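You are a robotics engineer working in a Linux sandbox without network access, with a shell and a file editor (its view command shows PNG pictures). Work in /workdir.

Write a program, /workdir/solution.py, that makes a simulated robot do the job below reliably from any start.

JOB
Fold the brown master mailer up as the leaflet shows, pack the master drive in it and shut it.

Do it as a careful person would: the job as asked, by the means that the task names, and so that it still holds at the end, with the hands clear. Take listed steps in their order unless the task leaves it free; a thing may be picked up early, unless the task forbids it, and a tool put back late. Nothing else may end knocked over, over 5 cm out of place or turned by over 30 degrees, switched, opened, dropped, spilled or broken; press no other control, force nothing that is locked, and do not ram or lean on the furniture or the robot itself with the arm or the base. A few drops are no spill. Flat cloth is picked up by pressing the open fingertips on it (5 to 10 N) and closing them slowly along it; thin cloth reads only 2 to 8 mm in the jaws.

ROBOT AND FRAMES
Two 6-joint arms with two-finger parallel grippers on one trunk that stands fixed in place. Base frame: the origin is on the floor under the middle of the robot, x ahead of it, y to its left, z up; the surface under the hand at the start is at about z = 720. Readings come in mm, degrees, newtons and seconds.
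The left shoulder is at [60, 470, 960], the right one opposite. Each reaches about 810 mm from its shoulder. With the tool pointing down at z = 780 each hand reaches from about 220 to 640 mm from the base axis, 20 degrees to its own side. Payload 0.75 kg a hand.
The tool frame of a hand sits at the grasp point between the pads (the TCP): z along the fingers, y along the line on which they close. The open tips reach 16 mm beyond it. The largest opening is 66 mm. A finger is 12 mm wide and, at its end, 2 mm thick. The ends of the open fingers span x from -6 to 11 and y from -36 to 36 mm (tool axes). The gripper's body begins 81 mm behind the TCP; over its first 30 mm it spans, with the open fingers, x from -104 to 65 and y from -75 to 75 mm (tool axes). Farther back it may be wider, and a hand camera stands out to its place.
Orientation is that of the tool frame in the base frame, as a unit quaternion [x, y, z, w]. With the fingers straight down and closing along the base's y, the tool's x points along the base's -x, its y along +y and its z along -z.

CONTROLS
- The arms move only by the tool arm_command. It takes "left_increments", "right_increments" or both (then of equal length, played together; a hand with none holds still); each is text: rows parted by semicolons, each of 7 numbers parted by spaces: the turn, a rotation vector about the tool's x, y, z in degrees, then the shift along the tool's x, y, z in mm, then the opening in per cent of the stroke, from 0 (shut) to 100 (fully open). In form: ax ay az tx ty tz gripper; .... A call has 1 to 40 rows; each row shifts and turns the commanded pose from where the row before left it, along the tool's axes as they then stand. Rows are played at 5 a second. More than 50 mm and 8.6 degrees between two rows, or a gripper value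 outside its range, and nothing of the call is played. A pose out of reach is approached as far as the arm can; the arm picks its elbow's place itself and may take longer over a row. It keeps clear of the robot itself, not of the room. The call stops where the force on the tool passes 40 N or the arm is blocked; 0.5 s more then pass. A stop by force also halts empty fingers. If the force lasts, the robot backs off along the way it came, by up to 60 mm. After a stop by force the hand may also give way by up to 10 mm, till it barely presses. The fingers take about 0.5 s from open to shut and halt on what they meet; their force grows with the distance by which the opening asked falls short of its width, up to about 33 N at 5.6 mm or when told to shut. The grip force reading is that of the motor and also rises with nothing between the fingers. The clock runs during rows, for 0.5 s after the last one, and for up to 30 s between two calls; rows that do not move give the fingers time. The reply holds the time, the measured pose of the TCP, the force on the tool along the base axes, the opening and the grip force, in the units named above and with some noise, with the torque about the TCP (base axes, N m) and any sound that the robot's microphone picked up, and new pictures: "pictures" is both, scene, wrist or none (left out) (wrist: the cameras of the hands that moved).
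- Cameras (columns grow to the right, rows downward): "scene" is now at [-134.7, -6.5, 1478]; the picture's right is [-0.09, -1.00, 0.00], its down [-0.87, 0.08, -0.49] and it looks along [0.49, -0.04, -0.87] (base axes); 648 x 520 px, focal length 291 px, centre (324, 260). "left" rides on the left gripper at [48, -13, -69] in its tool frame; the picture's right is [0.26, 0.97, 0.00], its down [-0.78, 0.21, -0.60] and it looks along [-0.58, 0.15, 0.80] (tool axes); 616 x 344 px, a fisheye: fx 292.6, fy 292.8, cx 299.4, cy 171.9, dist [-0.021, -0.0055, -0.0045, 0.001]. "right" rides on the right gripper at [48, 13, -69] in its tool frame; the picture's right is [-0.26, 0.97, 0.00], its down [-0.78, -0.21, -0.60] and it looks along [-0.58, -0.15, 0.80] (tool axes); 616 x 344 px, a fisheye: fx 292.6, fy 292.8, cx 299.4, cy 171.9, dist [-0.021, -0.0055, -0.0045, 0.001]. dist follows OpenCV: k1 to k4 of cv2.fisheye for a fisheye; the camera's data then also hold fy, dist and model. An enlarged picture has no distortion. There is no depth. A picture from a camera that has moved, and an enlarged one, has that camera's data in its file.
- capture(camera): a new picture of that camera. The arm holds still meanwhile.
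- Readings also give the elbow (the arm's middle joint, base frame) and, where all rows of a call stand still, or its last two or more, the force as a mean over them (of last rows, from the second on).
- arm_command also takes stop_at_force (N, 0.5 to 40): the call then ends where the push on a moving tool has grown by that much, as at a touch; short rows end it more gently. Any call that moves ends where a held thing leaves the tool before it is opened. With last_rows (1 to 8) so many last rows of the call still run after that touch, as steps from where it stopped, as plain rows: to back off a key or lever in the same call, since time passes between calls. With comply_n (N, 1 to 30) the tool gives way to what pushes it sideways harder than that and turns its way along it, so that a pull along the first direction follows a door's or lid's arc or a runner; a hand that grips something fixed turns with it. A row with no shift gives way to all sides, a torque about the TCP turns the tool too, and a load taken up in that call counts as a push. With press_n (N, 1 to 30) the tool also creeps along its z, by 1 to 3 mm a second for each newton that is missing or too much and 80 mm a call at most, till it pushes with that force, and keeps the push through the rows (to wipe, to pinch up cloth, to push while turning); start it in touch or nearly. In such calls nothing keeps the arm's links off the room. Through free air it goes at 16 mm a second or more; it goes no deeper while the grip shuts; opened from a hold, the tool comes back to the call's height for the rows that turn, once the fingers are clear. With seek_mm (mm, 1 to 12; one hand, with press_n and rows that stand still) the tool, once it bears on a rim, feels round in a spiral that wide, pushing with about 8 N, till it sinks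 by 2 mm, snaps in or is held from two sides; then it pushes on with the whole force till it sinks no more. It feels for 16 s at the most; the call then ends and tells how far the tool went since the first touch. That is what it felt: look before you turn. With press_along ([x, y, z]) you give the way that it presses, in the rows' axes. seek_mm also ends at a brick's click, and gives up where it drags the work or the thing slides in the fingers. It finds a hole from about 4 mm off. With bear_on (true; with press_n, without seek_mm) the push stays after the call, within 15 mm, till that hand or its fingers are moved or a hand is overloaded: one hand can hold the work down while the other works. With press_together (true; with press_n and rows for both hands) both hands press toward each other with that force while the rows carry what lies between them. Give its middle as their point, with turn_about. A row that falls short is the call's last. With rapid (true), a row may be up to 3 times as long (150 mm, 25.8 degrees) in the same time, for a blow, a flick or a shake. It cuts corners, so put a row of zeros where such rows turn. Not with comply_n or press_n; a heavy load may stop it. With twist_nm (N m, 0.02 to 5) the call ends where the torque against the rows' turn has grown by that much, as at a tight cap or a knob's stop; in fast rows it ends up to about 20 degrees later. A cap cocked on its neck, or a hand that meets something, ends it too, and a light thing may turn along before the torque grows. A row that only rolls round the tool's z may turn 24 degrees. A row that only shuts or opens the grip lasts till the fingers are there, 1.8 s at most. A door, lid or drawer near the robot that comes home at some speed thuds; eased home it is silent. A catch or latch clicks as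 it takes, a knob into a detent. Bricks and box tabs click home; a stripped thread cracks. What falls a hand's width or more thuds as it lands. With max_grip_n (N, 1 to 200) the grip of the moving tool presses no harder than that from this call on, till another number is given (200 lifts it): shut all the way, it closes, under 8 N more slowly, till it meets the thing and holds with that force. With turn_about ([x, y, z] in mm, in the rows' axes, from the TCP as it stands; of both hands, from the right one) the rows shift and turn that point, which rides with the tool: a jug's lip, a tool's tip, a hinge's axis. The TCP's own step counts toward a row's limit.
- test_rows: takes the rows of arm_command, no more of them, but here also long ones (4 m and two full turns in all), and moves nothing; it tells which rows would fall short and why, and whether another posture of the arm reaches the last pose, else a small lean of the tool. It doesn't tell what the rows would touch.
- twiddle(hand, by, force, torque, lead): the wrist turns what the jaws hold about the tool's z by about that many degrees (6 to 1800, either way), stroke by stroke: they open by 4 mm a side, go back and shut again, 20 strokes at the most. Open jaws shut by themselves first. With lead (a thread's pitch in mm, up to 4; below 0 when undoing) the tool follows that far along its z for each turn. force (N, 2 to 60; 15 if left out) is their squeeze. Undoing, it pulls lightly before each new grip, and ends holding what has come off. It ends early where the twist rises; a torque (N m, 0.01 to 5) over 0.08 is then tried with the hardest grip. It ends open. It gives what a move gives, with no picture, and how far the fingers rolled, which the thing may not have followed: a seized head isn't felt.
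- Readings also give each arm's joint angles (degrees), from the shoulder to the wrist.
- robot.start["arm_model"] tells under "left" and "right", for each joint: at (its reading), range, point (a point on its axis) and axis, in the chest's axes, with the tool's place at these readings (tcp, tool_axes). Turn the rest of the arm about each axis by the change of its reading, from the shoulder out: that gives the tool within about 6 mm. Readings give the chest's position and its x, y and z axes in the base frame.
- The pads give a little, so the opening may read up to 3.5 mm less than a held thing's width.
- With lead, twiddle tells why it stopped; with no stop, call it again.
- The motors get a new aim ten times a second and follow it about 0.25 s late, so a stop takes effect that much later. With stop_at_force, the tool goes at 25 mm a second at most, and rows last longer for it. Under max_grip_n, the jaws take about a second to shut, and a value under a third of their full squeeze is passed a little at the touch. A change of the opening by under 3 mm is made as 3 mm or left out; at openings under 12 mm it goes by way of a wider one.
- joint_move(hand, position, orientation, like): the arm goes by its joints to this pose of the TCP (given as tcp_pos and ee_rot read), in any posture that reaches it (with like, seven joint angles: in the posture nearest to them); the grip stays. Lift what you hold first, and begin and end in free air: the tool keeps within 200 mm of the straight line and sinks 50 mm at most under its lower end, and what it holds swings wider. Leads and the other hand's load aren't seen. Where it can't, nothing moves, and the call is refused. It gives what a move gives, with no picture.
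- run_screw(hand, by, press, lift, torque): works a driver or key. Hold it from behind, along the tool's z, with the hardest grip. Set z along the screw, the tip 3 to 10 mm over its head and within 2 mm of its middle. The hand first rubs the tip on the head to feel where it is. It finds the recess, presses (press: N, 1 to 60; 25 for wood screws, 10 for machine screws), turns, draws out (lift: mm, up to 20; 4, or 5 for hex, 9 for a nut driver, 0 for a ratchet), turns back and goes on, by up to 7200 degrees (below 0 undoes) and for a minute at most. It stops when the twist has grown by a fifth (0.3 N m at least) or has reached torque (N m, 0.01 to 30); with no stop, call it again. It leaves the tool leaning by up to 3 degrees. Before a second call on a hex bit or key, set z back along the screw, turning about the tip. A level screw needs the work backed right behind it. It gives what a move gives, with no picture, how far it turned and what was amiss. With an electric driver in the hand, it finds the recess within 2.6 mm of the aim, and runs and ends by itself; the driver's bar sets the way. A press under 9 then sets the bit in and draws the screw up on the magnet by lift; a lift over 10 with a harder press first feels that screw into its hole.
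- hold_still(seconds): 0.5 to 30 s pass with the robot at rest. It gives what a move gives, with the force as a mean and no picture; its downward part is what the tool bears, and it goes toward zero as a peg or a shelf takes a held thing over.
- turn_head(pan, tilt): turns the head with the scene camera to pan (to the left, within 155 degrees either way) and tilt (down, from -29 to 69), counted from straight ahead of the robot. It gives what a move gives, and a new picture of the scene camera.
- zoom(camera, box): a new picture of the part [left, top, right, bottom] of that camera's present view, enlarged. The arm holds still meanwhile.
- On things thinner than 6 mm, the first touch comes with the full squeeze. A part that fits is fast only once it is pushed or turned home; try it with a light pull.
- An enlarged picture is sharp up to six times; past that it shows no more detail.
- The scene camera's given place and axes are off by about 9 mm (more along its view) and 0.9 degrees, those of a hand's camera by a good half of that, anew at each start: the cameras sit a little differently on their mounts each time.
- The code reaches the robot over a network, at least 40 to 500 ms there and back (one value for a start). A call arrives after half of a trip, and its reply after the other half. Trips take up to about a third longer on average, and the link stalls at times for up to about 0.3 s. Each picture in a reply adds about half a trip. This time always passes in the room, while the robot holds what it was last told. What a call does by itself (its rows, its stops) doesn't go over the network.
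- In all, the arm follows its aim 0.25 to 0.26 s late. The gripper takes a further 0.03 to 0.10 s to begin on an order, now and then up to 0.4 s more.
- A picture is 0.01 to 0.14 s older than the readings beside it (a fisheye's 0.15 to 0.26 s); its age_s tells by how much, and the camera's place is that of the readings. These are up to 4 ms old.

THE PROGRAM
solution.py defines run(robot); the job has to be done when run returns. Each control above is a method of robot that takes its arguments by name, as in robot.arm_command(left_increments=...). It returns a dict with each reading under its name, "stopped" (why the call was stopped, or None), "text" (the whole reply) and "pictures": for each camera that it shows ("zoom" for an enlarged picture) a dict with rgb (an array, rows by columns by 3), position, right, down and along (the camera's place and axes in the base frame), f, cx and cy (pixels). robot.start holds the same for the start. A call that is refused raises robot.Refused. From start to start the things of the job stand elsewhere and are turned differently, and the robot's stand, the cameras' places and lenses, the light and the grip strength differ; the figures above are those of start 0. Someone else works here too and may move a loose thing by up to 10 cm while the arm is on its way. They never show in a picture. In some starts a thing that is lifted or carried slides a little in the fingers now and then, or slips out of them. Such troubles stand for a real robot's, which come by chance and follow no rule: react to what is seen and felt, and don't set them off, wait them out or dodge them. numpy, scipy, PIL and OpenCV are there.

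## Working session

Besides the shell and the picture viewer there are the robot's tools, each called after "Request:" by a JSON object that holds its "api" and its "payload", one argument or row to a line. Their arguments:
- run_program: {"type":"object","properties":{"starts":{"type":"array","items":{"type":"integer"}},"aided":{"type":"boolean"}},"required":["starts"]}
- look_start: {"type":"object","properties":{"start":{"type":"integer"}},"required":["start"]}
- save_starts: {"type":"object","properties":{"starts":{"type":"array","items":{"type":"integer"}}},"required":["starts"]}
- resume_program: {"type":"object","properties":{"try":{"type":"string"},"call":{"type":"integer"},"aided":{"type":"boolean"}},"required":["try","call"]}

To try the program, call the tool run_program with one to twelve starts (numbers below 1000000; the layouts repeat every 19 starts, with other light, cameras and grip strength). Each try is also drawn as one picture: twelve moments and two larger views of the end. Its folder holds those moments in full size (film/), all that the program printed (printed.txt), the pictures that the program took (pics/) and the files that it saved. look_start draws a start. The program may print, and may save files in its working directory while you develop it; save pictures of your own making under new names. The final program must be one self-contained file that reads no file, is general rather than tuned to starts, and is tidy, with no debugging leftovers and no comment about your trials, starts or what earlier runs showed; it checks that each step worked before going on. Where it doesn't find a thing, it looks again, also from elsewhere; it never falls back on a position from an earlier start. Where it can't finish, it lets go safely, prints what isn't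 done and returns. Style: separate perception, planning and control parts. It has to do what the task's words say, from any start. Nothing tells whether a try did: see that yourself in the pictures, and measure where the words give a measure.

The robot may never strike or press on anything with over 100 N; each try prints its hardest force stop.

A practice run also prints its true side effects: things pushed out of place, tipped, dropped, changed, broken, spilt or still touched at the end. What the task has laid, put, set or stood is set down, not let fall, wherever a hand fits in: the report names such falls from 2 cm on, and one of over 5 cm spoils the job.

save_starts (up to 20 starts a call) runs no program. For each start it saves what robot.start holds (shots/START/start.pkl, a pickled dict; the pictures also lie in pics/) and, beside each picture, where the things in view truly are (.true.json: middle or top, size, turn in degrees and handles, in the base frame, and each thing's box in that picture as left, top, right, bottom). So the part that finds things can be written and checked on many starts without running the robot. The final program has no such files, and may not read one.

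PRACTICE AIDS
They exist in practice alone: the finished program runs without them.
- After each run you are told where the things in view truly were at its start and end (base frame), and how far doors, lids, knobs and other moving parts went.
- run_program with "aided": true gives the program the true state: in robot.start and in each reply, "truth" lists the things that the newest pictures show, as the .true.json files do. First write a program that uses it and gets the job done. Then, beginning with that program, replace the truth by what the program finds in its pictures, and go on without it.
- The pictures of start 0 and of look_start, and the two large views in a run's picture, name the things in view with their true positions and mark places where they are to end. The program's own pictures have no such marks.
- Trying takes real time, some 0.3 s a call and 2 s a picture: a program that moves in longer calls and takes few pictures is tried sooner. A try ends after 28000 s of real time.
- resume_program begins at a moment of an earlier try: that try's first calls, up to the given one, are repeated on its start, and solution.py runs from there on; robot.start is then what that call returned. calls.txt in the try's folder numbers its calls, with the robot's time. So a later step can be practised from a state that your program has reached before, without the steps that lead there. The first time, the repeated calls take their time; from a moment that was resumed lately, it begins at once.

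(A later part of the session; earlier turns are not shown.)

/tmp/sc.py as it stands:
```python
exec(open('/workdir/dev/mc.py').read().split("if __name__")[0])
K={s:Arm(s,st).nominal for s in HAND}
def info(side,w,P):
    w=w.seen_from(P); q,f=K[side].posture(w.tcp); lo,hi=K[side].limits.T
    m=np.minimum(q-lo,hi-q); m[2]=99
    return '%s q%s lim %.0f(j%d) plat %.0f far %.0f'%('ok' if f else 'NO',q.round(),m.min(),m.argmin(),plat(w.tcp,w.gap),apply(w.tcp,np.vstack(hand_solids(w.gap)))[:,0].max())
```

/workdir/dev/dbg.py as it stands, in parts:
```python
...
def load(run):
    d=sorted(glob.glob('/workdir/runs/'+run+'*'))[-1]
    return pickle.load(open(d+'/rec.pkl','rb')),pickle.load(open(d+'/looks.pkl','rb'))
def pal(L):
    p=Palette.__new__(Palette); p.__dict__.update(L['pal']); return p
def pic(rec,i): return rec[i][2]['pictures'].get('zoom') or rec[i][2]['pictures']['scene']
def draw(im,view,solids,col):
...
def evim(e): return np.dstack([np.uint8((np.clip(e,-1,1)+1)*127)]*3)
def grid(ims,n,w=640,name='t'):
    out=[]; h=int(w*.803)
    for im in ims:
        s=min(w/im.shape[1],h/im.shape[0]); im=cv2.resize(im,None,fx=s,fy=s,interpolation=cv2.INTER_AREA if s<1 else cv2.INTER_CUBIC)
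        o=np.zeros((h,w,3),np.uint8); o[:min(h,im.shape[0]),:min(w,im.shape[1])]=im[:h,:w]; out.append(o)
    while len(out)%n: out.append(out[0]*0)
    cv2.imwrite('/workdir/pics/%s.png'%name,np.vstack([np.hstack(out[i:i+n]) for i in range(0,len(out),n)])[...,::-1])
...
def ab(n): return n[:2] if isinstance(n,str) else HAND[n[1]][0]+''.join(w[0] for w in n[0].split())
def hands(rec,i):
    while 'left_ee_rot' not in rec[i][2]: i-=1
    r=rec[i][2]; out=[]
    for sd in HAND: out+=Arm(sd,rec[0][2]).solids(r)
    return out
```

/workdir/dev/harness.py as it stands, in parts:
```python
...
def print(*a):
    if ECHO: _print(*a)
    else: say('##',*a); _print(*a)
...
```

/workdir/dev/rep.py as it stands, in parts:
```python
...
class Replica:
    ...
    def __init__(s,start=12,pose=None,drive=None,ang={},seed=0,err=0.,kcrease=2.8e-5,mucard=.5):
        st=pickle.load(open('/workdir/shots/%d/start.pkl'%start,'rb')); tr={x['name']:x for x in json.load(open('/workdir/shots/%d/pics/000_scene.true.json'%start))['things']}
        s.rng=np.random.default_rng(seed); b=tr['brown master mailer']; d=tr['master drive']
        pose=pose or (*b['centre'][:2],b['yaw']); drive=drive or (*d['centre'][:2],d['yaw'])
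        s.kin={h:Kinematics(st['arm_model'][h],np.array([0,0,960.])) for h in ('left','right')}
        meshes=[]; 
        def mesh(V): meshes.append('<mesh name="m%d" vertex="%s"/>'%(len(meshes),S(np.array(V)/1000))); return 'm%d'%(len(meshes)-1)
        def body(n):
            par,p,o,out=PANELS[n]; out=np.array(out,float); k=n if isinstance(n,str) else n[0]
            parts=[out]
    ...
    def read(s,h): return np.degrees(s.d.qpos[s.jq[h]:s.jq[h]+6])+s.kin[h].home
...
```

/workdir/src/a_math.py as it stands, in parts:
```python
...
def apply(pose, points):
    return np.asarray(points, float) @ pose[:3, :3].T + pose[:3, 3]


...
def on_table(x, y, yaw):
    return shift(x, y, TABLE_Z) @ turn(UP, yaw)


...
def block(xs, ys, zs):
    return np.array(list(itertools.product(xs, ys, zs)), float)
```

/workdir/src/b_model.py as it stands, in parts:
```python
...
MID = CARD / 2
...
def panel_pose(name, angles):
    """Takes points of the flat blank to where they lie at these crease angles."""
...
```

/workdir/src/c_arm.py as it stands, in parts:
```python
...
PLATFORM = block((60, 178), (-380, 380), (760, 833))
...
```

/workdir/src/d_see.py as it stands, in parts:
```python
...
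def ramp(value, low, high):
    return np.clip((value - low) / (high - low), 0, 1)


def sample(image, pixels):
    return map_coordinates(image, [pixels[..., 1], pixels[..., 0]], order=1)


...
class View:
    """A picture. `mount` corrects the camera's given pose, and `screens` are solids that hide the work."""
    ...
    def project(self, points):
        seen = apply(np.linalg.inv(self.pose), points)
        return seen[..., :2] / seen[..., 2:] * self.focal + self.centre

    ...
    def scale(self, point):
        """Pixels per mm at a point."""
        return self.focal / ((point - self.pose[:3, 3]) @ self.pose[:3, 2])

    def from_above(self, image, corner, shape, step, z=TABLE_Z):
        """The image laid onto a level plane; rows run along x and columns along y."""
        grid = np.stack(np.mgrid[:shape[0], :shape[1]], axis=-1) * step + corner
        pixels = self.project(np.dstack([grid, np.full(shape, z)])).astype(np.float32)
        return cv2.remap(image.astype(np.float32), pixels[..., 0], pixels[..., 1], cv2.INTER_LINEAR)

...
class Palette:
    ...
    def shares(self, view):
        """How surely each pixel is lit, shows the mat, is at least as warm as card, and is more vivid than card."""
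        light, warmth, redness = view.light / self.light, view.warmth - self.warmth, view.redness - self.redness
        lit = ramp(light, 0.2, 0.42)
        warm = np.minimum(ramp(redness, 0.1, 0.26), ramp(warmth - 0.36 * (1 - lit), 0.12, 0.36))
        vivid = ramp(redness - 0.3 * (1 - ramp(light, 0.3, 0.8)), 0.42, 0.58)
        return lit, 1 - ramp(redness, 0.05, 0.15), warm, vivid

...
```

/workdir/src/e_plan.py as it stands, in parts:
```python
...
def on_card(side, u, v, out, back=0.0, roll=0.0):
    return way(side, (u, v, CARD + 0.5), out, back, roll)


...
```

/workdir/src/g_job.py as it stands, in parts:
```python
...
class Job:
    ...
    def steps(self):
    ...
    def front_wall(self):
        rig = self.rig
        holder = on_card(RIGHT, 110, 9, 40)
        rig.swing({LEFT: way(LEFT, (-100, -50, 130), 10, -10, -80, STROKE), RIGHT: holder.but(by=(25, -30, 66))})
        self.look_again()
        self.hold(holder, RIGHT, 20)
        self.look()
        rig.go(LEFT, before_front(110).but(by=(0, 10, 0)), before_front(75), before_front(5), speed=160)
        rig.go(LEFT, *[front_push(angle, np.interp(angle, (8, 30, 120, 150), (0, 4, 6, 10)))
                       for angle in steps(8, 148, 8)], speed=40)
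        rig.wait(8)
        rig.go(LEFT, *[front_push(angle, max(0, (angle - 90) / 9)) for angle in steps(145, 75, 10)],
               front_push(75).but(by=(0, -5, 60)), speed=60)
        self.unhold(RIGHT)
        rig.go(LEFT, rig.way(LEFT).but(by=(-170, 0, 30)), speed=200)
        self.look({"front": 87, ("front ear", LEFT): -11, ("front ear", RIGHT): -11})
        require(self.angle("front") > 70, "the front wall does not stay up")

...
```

```bash
cd /workdir; cat > /tmp/s1.py <<'EOF'
exec(open('/tmp/sc.py').read())
for a in ((70,-72,40,-16),(70,-72,46,-16),(70,-72,46,-12),(70,-72,50,-14),(76,-97,42,-16),(76,-97,47,-14),(76,-97,50,-12)):
    print(a,' | '.join(info(1,on_card(1,*a),on_table(384,yc,-90)) for yc in (40,118)))
for a in ((62,-23,42,-8,90),(62,-23,40,-8,90),(62,-23,40,-8,100),(62,-23,40,-8,80)):
    print(a,' | '.join(info(1,on_card(1,*a),on_table(310,yc,-90)) for yc in (40,118)))
EOF
python3 /tmp/s1.py; grep -n -A22 "wing |r" runs/040_start28/out.txt | cut -c1-200 | head -50
```

```text
(70, -72, 40, -16) ok q[ 56.  39. 114. 143.  18. -81.] lim 31(j1) plat 49 far 403 | ok q[ 61.  46.  98. 125.   8. -57.] lim 24(j1) plat 49 far 403
(70, -72, 46, -16) ok q[ 53.  41. 116. 144.  27. -83.] lim 29(j1) plat 51 far 406 | ok q[ 60.  47. 100. 140.  17. -72.] lim 23(j1) plat 51 far 406
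(70, -72, 46, -12) ok q[ 52.  41. 115. 134.  27. -75.] lim 29(j1) plat 56 far 412 | ok q[ 58.  47.  99. 126.  18. -60.] lim 23(j1) plat 56 far 412
(70, -72, 50, -14) ok q[ 51.  42. 117. 140.  33. -80.] lim 28(j1) plat 55 far 411 | ok q[ 58.  48. 101. 138.  23. -71.] lim 22(j1) plat 55 far 411
(76, -97, 42, -16) ok q[ 58.  38. 120. 153.  22. -88.] lim 22(j3) plat 25 far 379 | ok q[ 63.  44. 103. 149.  12. -79.] lim 26(j1) plat 25 far 379
(76, -97, 47, -14) ok q[ 55.  40. 120. 147.  30. -85.] lim 28(j3) plat 29 far 384 | ok q[ 61.  45. 105. 145.  20. -76.] lim 25(j1) plat 29 far 384
(76, -97, 50, -12) ok q[ 53.  41. 121. 143.  35. -82.] lim 29(j1) plat 32 far 389 | ok q[ 60.  46. 105. 141.  25. -74.] lim 24(j1) plat 32 far 389
(62, -23, 42, -8, 90) ok q[  56.   39.  115.  128.   21. -161.] lim 14(j5) plat 19 far 355 | ok q[  62.   46.   98.  108.   13. -134.] lim 24(j1) plat 19 far 355
(62, -23, 40, -8, 90) ok q[  57.   39.  114.  124.   18. -156.] lim 19(j5) plat 18 far 355 | ok q[  62.   46.   96.   95.   12. -122.] lim 24(j1) plat 18 far 355
(62, -23, 40, -8, 100) ok q[  57.   39.  114.  124.   18. -169.] lim 6(j5) plat 15 far 357 | ok q[  63.   46.   97.   96.   12. -135.] lim 24(j1) plat 15 far 357
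(62, -23, 40, -8, 80) ok q[  57.   39.  114.  124.   18. -143.] lim 31(j1) plat 18 far 357 | ok q[  62.   46.   96.   95.   12. -108.] lim 24(j1) plat 18 far 357
177:188 455 wing |r 163 77 174 e 1 1 -1 F -2 5 -0 o66 
178-189 459 wing (360 35 -90) rw=-1 |r 106 70 122 e 2 -1 0 F -3 2 -0 o2 
179-190 467 wing (360 35 -89) rw=106 |r 78 51 125 e 2 2 -0 F -6 3 -0 o2 
180-191 473 wing (360 35 -90) rw=57 |r 166 80 172 e 1 1 -2 F -2 5 1 o56 
181-   see 192 sh 0.86 d(5.0 0.5 -0.6) rw 57/57 0.2s
182-193 474 wing (361 35 -89) |r 126 67 124 e -2 0 2 F -1 1 -1 o56 
183-194 479 wing (362 36 -89 t1) rw=172 |r 66 71 120 e 5 4 -2 F -4 4 -1 o5 
184-195 481 hold 
185-196 485 wing (362 35 -89) lid=-12 rw=79 |r 153 70 148 e 0 0 -0 F 3 -4 1 o66 
186-   see 197 sh 0.91 d(5.1 0.3 -0.5) rw 79/79 0.2s
187-## folding the right wing: the wing does not stay folded
188-198 488 free_hands |l -82 -35 78 e 0 -1 1 F -2 -1 3 o32 
189-199 490 free_hands |l -141 -35 138 e 1 -1 1 F -2 -1 2 o32 
190-200 493 free_hands |r 178 78 190 e 1 1 -1 F 1 1 3 o66 
191-201 495 free_hands |r 238 77 251 e 2 1 -0 F 0 0 3 o66 
192-202 499 withdraw |l -285 -46 243 e 1 0 3 F -1 0 2 o64 |r 296 -56 240 e 2 2 -0 F 1 -3 0 o66 
193-203 504 steady |l -140 -42 127 e 1 -3 2 F -1 0 -1 o39 |r 196 -31 129 e 2 1 -1 F 0 -1 -1 o0 
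194-   see 204 sh 0.87 d(5.8 0.7 -0.4)  0.3s
195-205 508 steady (362 32 -89) |l -80 -3 38 e 2 0 1 F 0 0 -8 o8 
196-   see 206 sh 0.85 d(5.4 0.8 -0.5)  0.2s
197-207 510 slide (359 35 -89) |l -80 -3 38 e 2 -2 1 F -4 -1 3 o8 
198-208 511 wing (359 36 -90) |l -80 -3 38 e 1 -1 1 F -4 -1 -2 o8 
199-   see 209 sh 0.86 d(5.2 0.9 -0.4)  0.3s
--
201:211 518 wing |r 129 71 119 e 0 -1 -3 F -1 2 -1 o56 
202-212 522 wing (360 38 -89) rw=172 |r 63 72 120 e 2 2 -2 F -3 1 -1 o5 
203-213 525 hold 
204-214 529 wing rw=102 |r 156 77 147 e 1 1 -1 F 3 -5 1 o66 
205-   see 215 sh 0.86 d(5.0 0.6 -0.5) rw 95/102 0.2s
206-216 531 tuck |r 104 97 234 e 1 0 -0 F -4 5 1 o66 
207-## folding the tuck flap: the right hand cannot reach [456.   1. 945.]
208-217 534 free_hands (359 39 -89) |l -78 -33 77 e 1 -1 -0 F -3 -1 3 o32 
209-218 536 free_hands (359 39 -90) |l -140 -33 138 e -2 -2 1 F -3 -1 1 o32 
210-219 539 free_hands |r 123 107 279 e -1 -1 1 F -4 7 3 o66 
211-220 541 free_hands |r 185 109 341 e 0 1 3 F 1 -4 -0 o66 
212-221 545 withdraw |l -279 -48 246 e 2 -1 6 F -1 0 2 o64 |r 303 -49 242 e 4 2 2 F 2 -3 -1 o66 
213-222 549 steady |l -138 -42 126 e 2 -3 1 F 0 0 -1 o39 |r 198 -28 129 e 3 1 -1 F -1 0 -1 o0 
214-   see 223 sh 0.89 d(5.6 0.9 -0.4)  0.3s
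215-224 554 steady (361 37 -89) |l -80 -6 39 e 2 -2 2 F 2 0 -7 o8 
216-   see 225 sh 0.86 d(5.1 1.1 -0.4)  0.2s
217-226 559 tuck lt=79 li=102 |r 104 98 233 e 1 1 -1 F -4 5 2 o66 
218-## folding the tuck flap: the right hand cannot reach [456.  -0. 945.]
219-227 562 free_hands |l -82 -38 77 e 0 -3 0 F -3 -1 3 o32 
220-228 564 free_hands |l -141 -37 137 e 1 -2 0 F -4 -1 2 o32 
221-229 566 free_hands |r 124 108 278 e 1 1 -1 F -4 7 3 o66 
222-230 569 free_hands |r 185 108 340 e 1 2 1 F 0 1 2 o66 
223-231 573 withdraw |l -282 -49 245 e 2 -2 5 F 0 0 2 o64 |r 298 -52 240 e 2 3 0 F 2 -4 -0 o66 
```

```bash
cd /workdir; cat > /tmp/d5.py <<'EOF'
exec(open('/workdir/dev/dbg.py').read())
ims=[]
for a in sys.argv[1:]:
    run,i=a.split(':'); rec,looks=load(run); ims.append(pic(rec,int(i))['rgb'])
grid(ims,3,640,'u')
EOF
python3 /tmp/d5.py 040_start24:118 040_start24:122 040_start24:131 040_start24:172 040_start24:227 040_start24:236
```

```text
(no output)
```

View /workdir/pics/u.png

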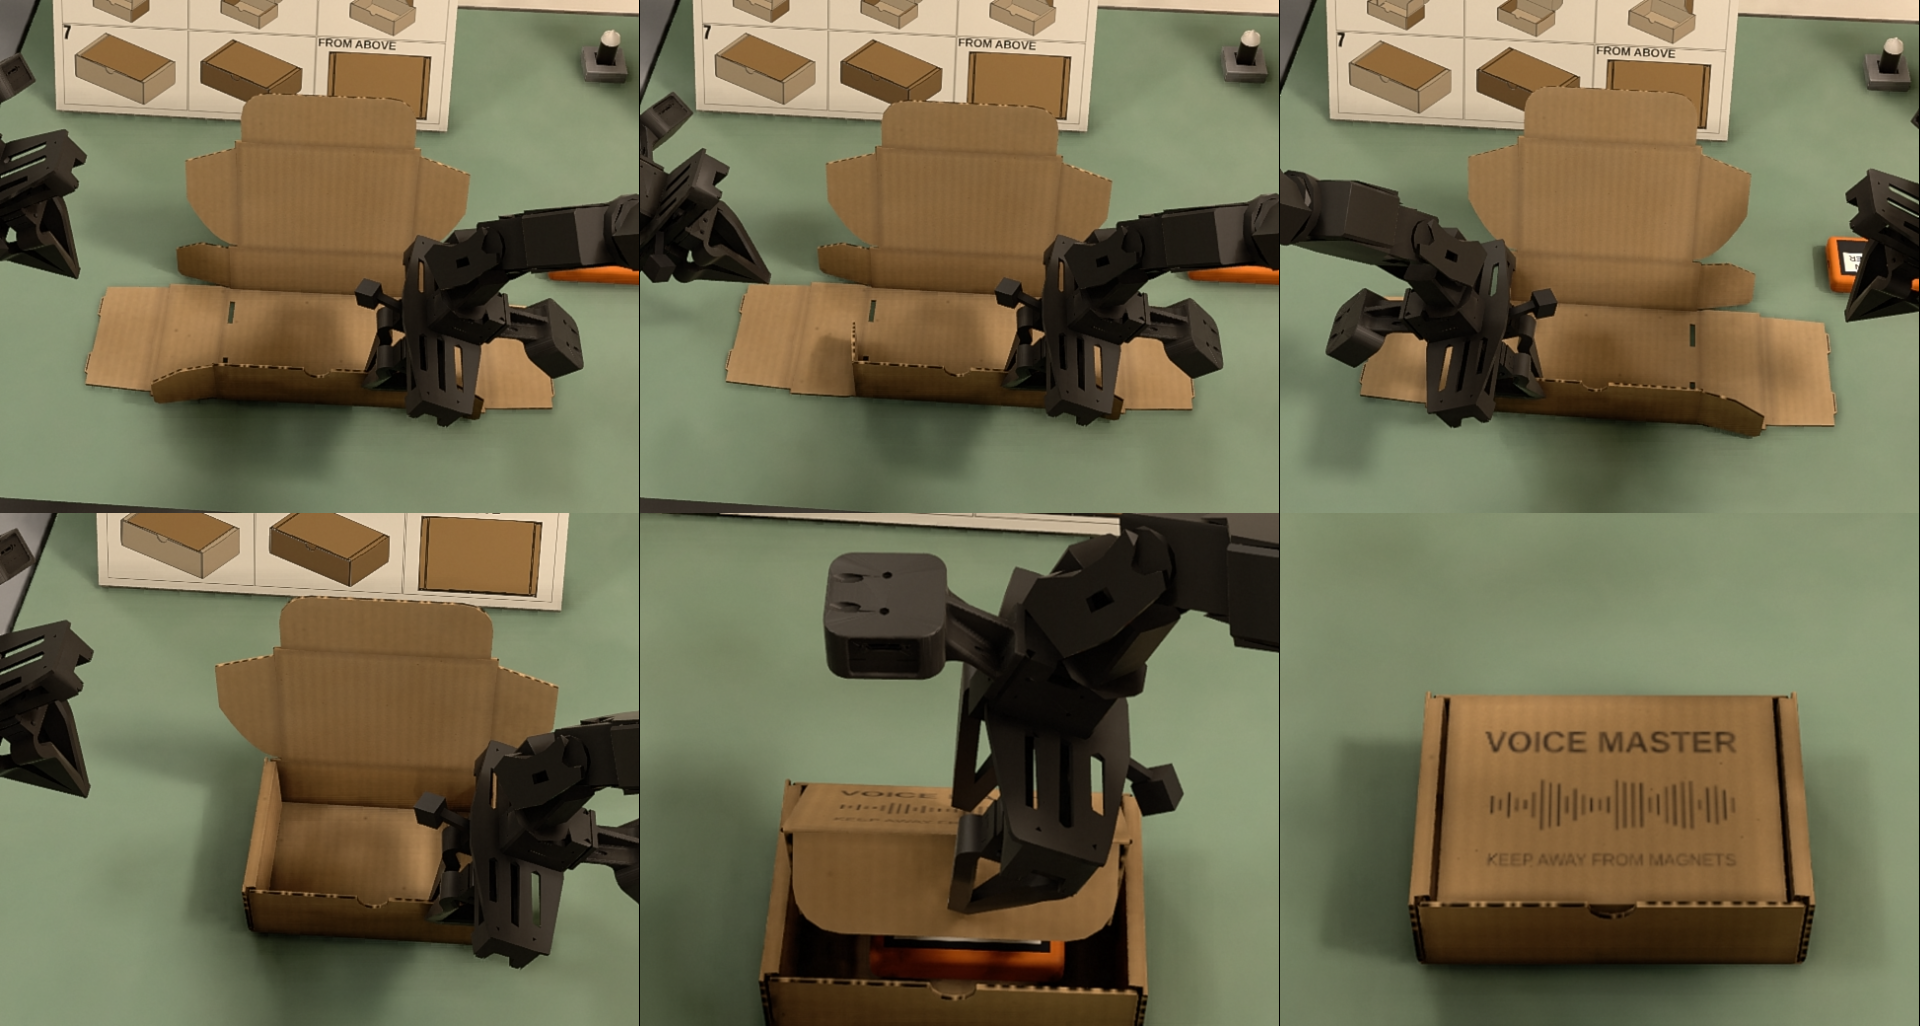

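```bash
cd /workdir; cat > /tmp/e2.py <<'EOF'
exec(open('/workdir/dev/dbg.py').read())
def rough(view,scale):
    k=np.ones((int(4*scale)|1,)*2,np.uint8); return cv2.morphologyEx(np.log(view.light+10),cv2.MORPH_GRADIENT,k)*view.open
def edge(name):
    if name=='front': return block(steps(-82,82,2),[-109.5],[MID])
    return block(name[1]*steps(94,112,1),[-106.5],[MID])
for d in sorted(glob.glob('/workdir/runs/0[34]*/looks.pkl')):
    run=d.split('/')[-2]
    if run<'039': continue
    rec,looks=load(run)
    for L in looks:
        if L['A'].get('back',0)<60 or L['P'] is None or L['out'][2]<.6: continue
        for name in ('front',('front ear',-1),('front ear',1)):
            if name not in L['worked'] and not (name!='front' and L['A'].get(name,0)<50 and L['A'].get('front',0)>88): continue
            v=View(pic(rec,L['i']),L['mount'],[PLATFORM,*L['screens']]); p,A,_=L['out']; R=rough(v,v.scale(p[:3,3])); A=dict(A)
            if name!='front': A['front']=90 if L['A']['front']>88 else 86
            an=steps(-24,120,3); sc=np.array([sample(R,v.project(apply(p@panel_pose(name,{**A,name:a}),edge(name)))).mean() for a in an])
            vis=sample(v.open,v.project(apply(p@panel_pose(name,{**A,name:L['A'][name]}),edge(name)))).mean()
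            print(run,L['i'],ab(name),'true %.0f est %.0f score %.2f | lo %.2f hi %.2f vis %.1f'%(L['A'][name],an[sc.argmax()],sc.max(),sc[an<50].max(),sc[an>60].max(),vis))
EOF
python3 /tmp/e2.py
```

```text
039_start19 101 fr true 22 est 21 score 1.73 | lo 1.73 hi 0.12 vis 1.0
039_start20 153 fr true 22 est 21 score 1.63 | lo 1.63 hi 0.14 vis 1.0
039_start20 169 lfe true -6 est -12 score 0.60 | lo 0.60 hi 0.12 vis 1.0
039_start20 169 rfe true -6 est -24 score 0.00 | lo 0.00 hi 0.00 vis 0.0
039_start20 173 lfe true 84 est 81 score 0.63 | lo 0.15 hi 0.63 vis 1.0
039_start20 173 rfe true -6 est -24 score 0.00 | lo 0.00 hi 0.00 vis 0.0
039_start20 182 rfe true -6 est -12 score 0.91 | lo 0.91 hi 0.23 vis 1.0
039_start20 186 rfe true 83 est 96 score 0.78 | lo 0.08 hi 0.78 vis 1.0
039_start36 163 rfe true -6 est -24 score 0.00 | lo 0.00 hi 0.00 vis 0.0
039_start36 168 rfe true -6 est -12 score 0.81 | lo 0.81 hi 0.19 vis 1.0
039_start36 172 rfe true 90 est 99 score 0.60 | lo 0.09 hi 0.60 vis 1.0
040_start20 109 fr true 22 est 21 score 1.77 | lo 1.77 hi 0.14 vis 1.0
040_start20 121 fr true 85 est 84 score 0.77 | lo 0.06 hi 0.77 vis 1.0
040_start20 121 lfe true -5 est -15 score 0.61 | lo 0.61 hi 0.08 vis 1.0
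040_start20 121 rfe true -5 est -9 score 0.77 | lo 0.77 hi 0.47 vis 1.0
040_start20 125 lfe true -5 est -12 score 0.57 | lo 0.57 hi 0.13 vis 1.0
040_start20 125 rfe true -5 est -24 score 0.00 | lo 0.00 hi 0.00 vis 0.0
040_start20 129 lfe true 91 est 87 score 0.56 | lo 0.20 hi 0.56 vis 1.0
040_start20 129 rfe true -5 est -24 score 0.00 | lo 0.00 hi 0.00 vis 0.0
040_start20 133 rfe true -5 est -24 score 0.00 | lo 0.00 hi 0.00 vis 0.0
040_start20 138 rfe true -5 est -9 score 0.95 | lo 0.95 hi 0.29 vis 1.0
040_start20 142 rfe true 92 est 108 score 0.88 | lo 0.08 hi 0.88 vis 1.0
040_start24 102 fr true 22 est 18 score 1.67 | lo 1.67 hi 0.15 vis 1.0
040_start24 114 fr true 87 est 87 score 0.67 | lo 0.07 hi 0.67 vis 1.0
040_start24 114 lfe true -11 est -15 score 0.43 | lo 0.43 hi 0.18 vis 1.0
040_start24 114 rfe true -11 est -6 score 0.88 | lo 0.88 hi 0.48 vis 1.0
040_start24 118 lfe true -11 est -18 score 0.49 | lo 0.49 hi 0.15 vis 1.0
040_start24 118 rfe true -11 est -24 score 0.00 | lo 0.00 hi 0.00 vis 0.0
040_start24 122 lfe true 82 est 87 score 0.63 | lo 0.06 hi 0.63 vis 1.0
040_start24 122 rfe true -11 est -24 score 0.00 | lo 0.00 hi 0.00 vis 0.0
040_start24 126 rfe true -11 est -24 score 0.00 | lo 0.00 hi 0.00 vis 0.0
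040_start24 131 rfe true -11 est -12 score 0.86 | lo 0.86 hi 0.20 vis 1.0
040_start24 135 rfe true 91 est 90 score 0.75 | lo 0.09 hi 0.75 vis 1.0
040_start28 102 fr true 22 est 21 score 1.89 | lo 1.89 hi 0.12 vis 1.0
040_start28 114 fr true 85 est 84 score 0.89 | lo 0.05 hi 0.89 vis 1.0
040_start28 114 lfe true -4 est -12 score 0.71 | lo 0.71 hi 0.08 vis 1.0
040_start28 114 rfe true -4 est -6 score 0.94 | lo 0.94 hi 0.47 vis 1.0
040_start28 118 lfe true -4 est -9 score 0.72 | lo 0.72 hi 0.11 vis 1.0
040_start28 118 rfe true -4 est -24 score 0.00 | lo 0.00 hi 0.00 vis 0.0
040_start28 122 lfe true 85 est 87 score 0.64 | lo 0.10 hi 0.64 vis 1.0
040_start28 122 rfe true -4 est -24 score 0.00 | lo 0.00 hi 0.00 vis 0.0
040_start28 126 rfe true -4 est -24 score 0.00 | lo 0.00 hi 0.00 vis 0.0
040_start28 131 rfe true -4 est -9 score 1.05 | lo 1.05 hi 0.32 vis 1.0
040_start28 135 rfe true 90 est 105 score 0.86 | lo 0.07 hi 0.86 vis 1.0
```

```bash
cd /workdir; cat > /tmp/tp.py <<'EOF'
exec(open('/workdir/dev/dbg.py').read())
ims=[]
for n in (10,15,17,18,16,8):
    st=pickle.load(open('/workdir/shots/%d/start.pkl'%n,'rb')); p=st['pictures']['scene']; v=View(p,np.eye(4))
    im=np.dstack([v.from_above(p['rgb'][...,c],(180,-480),(480,560),1) for c in range(3)]).astype(np.uint8)[::-1,::-1].copy()
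    f=lambda x,y:(int(79-y),int(659-x))
    for (x,y) in ((492,-175),(356,-170)): cv2.rectangle(im,f(x-27,y-48),f(x+27,y+48),(255,0,255),1)
    cv2.putText(im,str(n),(5,20),0,.7,(255,255,0),2); ims.append(im)
grid(ims,3,500,'u')
EOF
python3 /tmp/tp.py
```

```text
(no output)
```

View /workdir/pics/u.png

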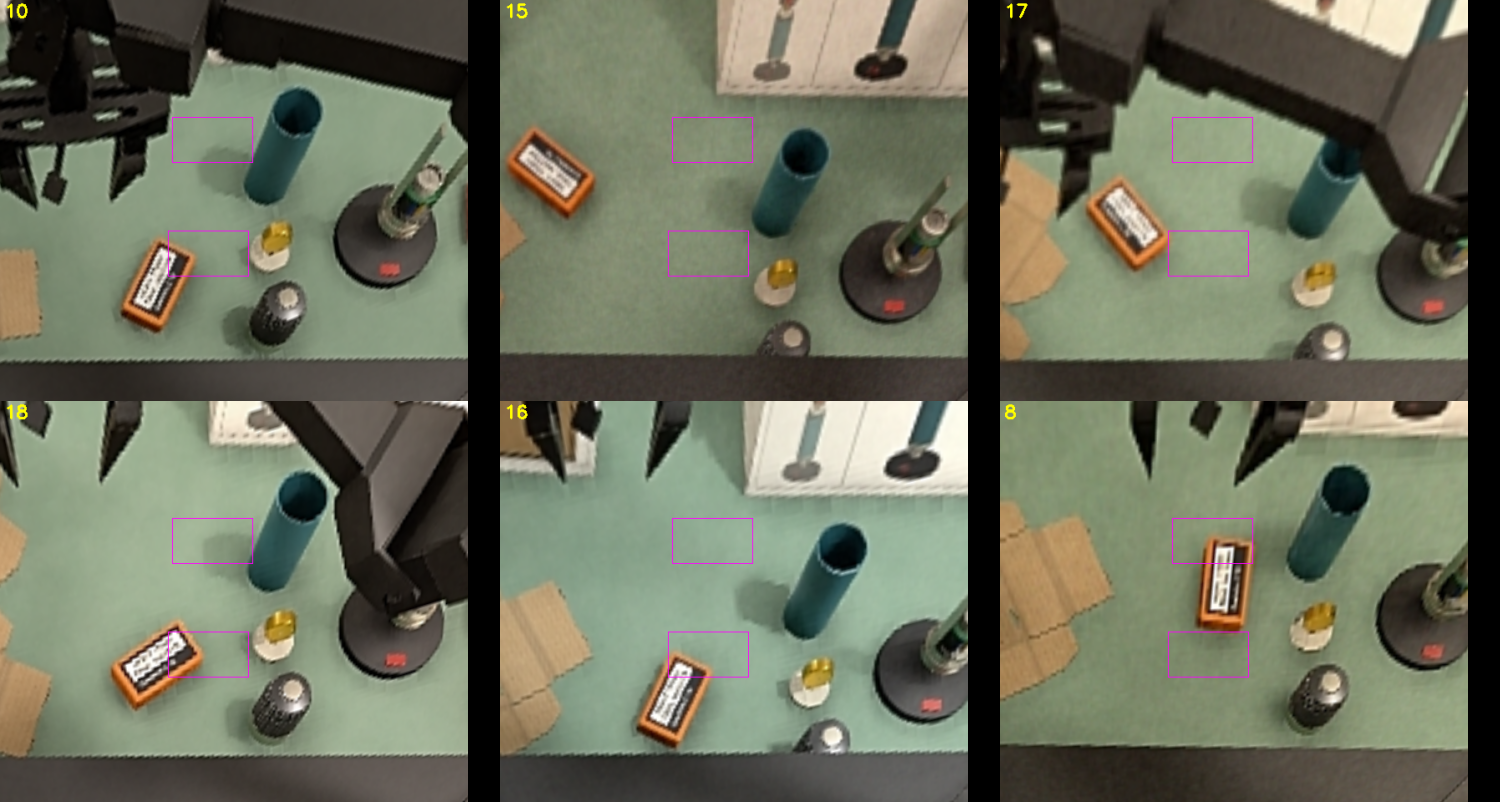

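```bash
cd /workdir; grep -h -E "carry_drive|drive|##" runs/038_start8/out.txt runs/038_start9/out.txt runs/038_start14/out.txt | cut -c1-150; cat > /tmp/tp.py <<'EOF'
exec(open('/workdir/dev/dbg.py').read())
ims=[]
for run in ('040_start34','040_start36','040_start24','038_start8'):
    rec,looks=load(run); L=looks[1]; i=[k for k,r in enumerate(rec) if r[0]=='zoom'][0]; v=View(pic(rec,i),L['mount'],[PLATFORM,*hands(rec,i)]); P=pal(L)
    lit,mat,warm,vivid=P.shares(v)
    strange=ramp(np.abs(v.redness-P.redness),0.12,0.22)*(1-warm)*v.open
    s2=np.maximum(strange,(1-lit)*v.open*(1-warm))
    ims+=[pic(rec,i)['rgb'],evim(s2*2-1)]
grid(ims,4,490,'u')
EOF
python3 /tmp/tp.py
```

```text
Traceback (most recent call last):
  File "/tmp/tp.py", line 4, in <module>
    rec,looks=load(run); L=looks[1]; i=[k for k,r in enumerate(rec) if r[0]=='zoom'][0]; v=View(pic(rec,i),L['mount'],[PLATFORM,*hands(rec,i)]); P=pal(L)
              ~~~~^^^^^
  File "<string>", line 7, in load
FileNotFoundError: [Errno 2] No such file or directory: '/workdir/runs/038_start8/looks.pkl'
```

View /workdir/pics/u.png

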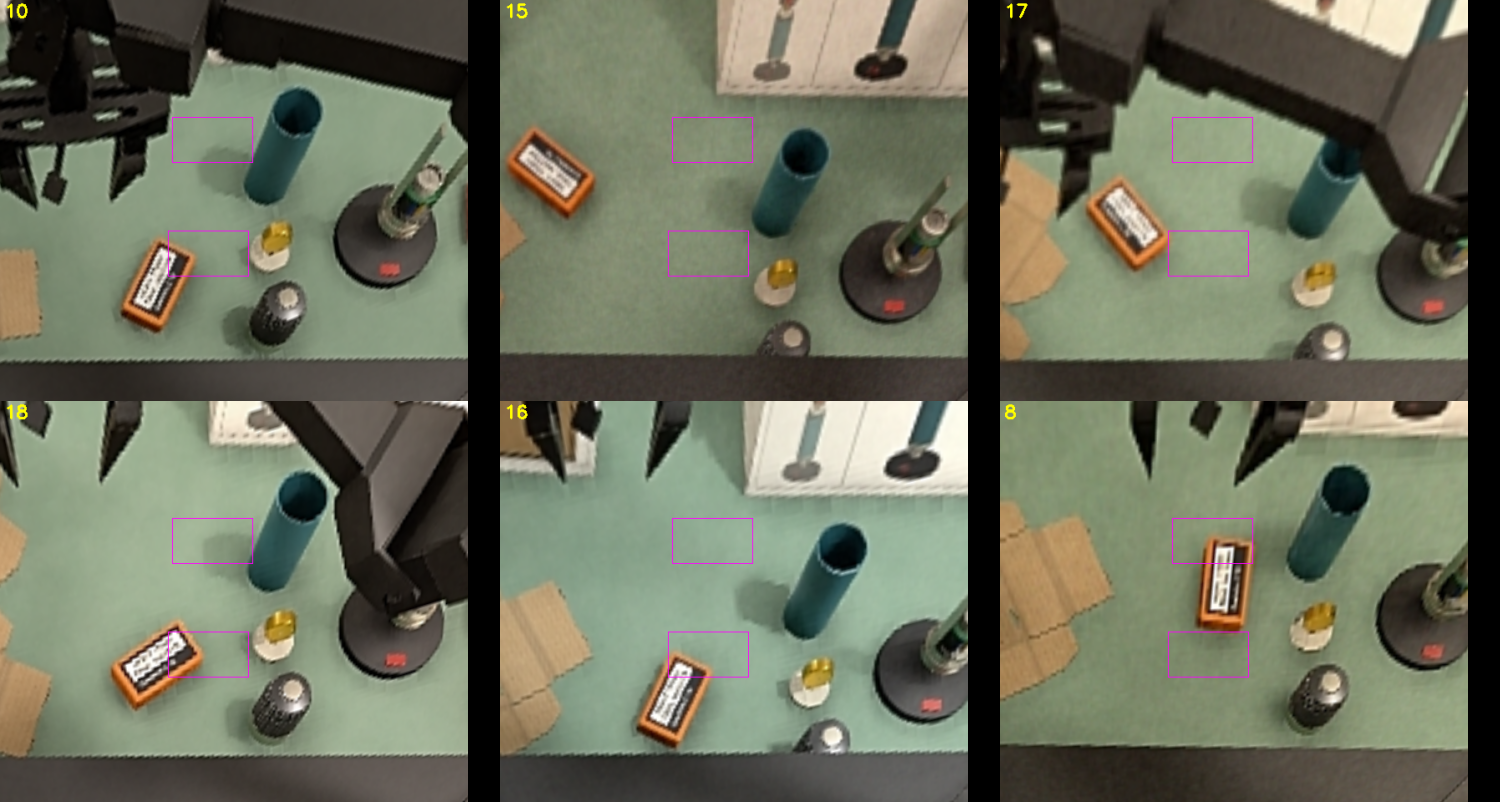

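```bash
cd /workdir; sed -i "s/,'038_start8'/,'040_start28'/" /tmp/tp.py; python3 /tmp/tp.py && echo ok
```

```text
ok
```

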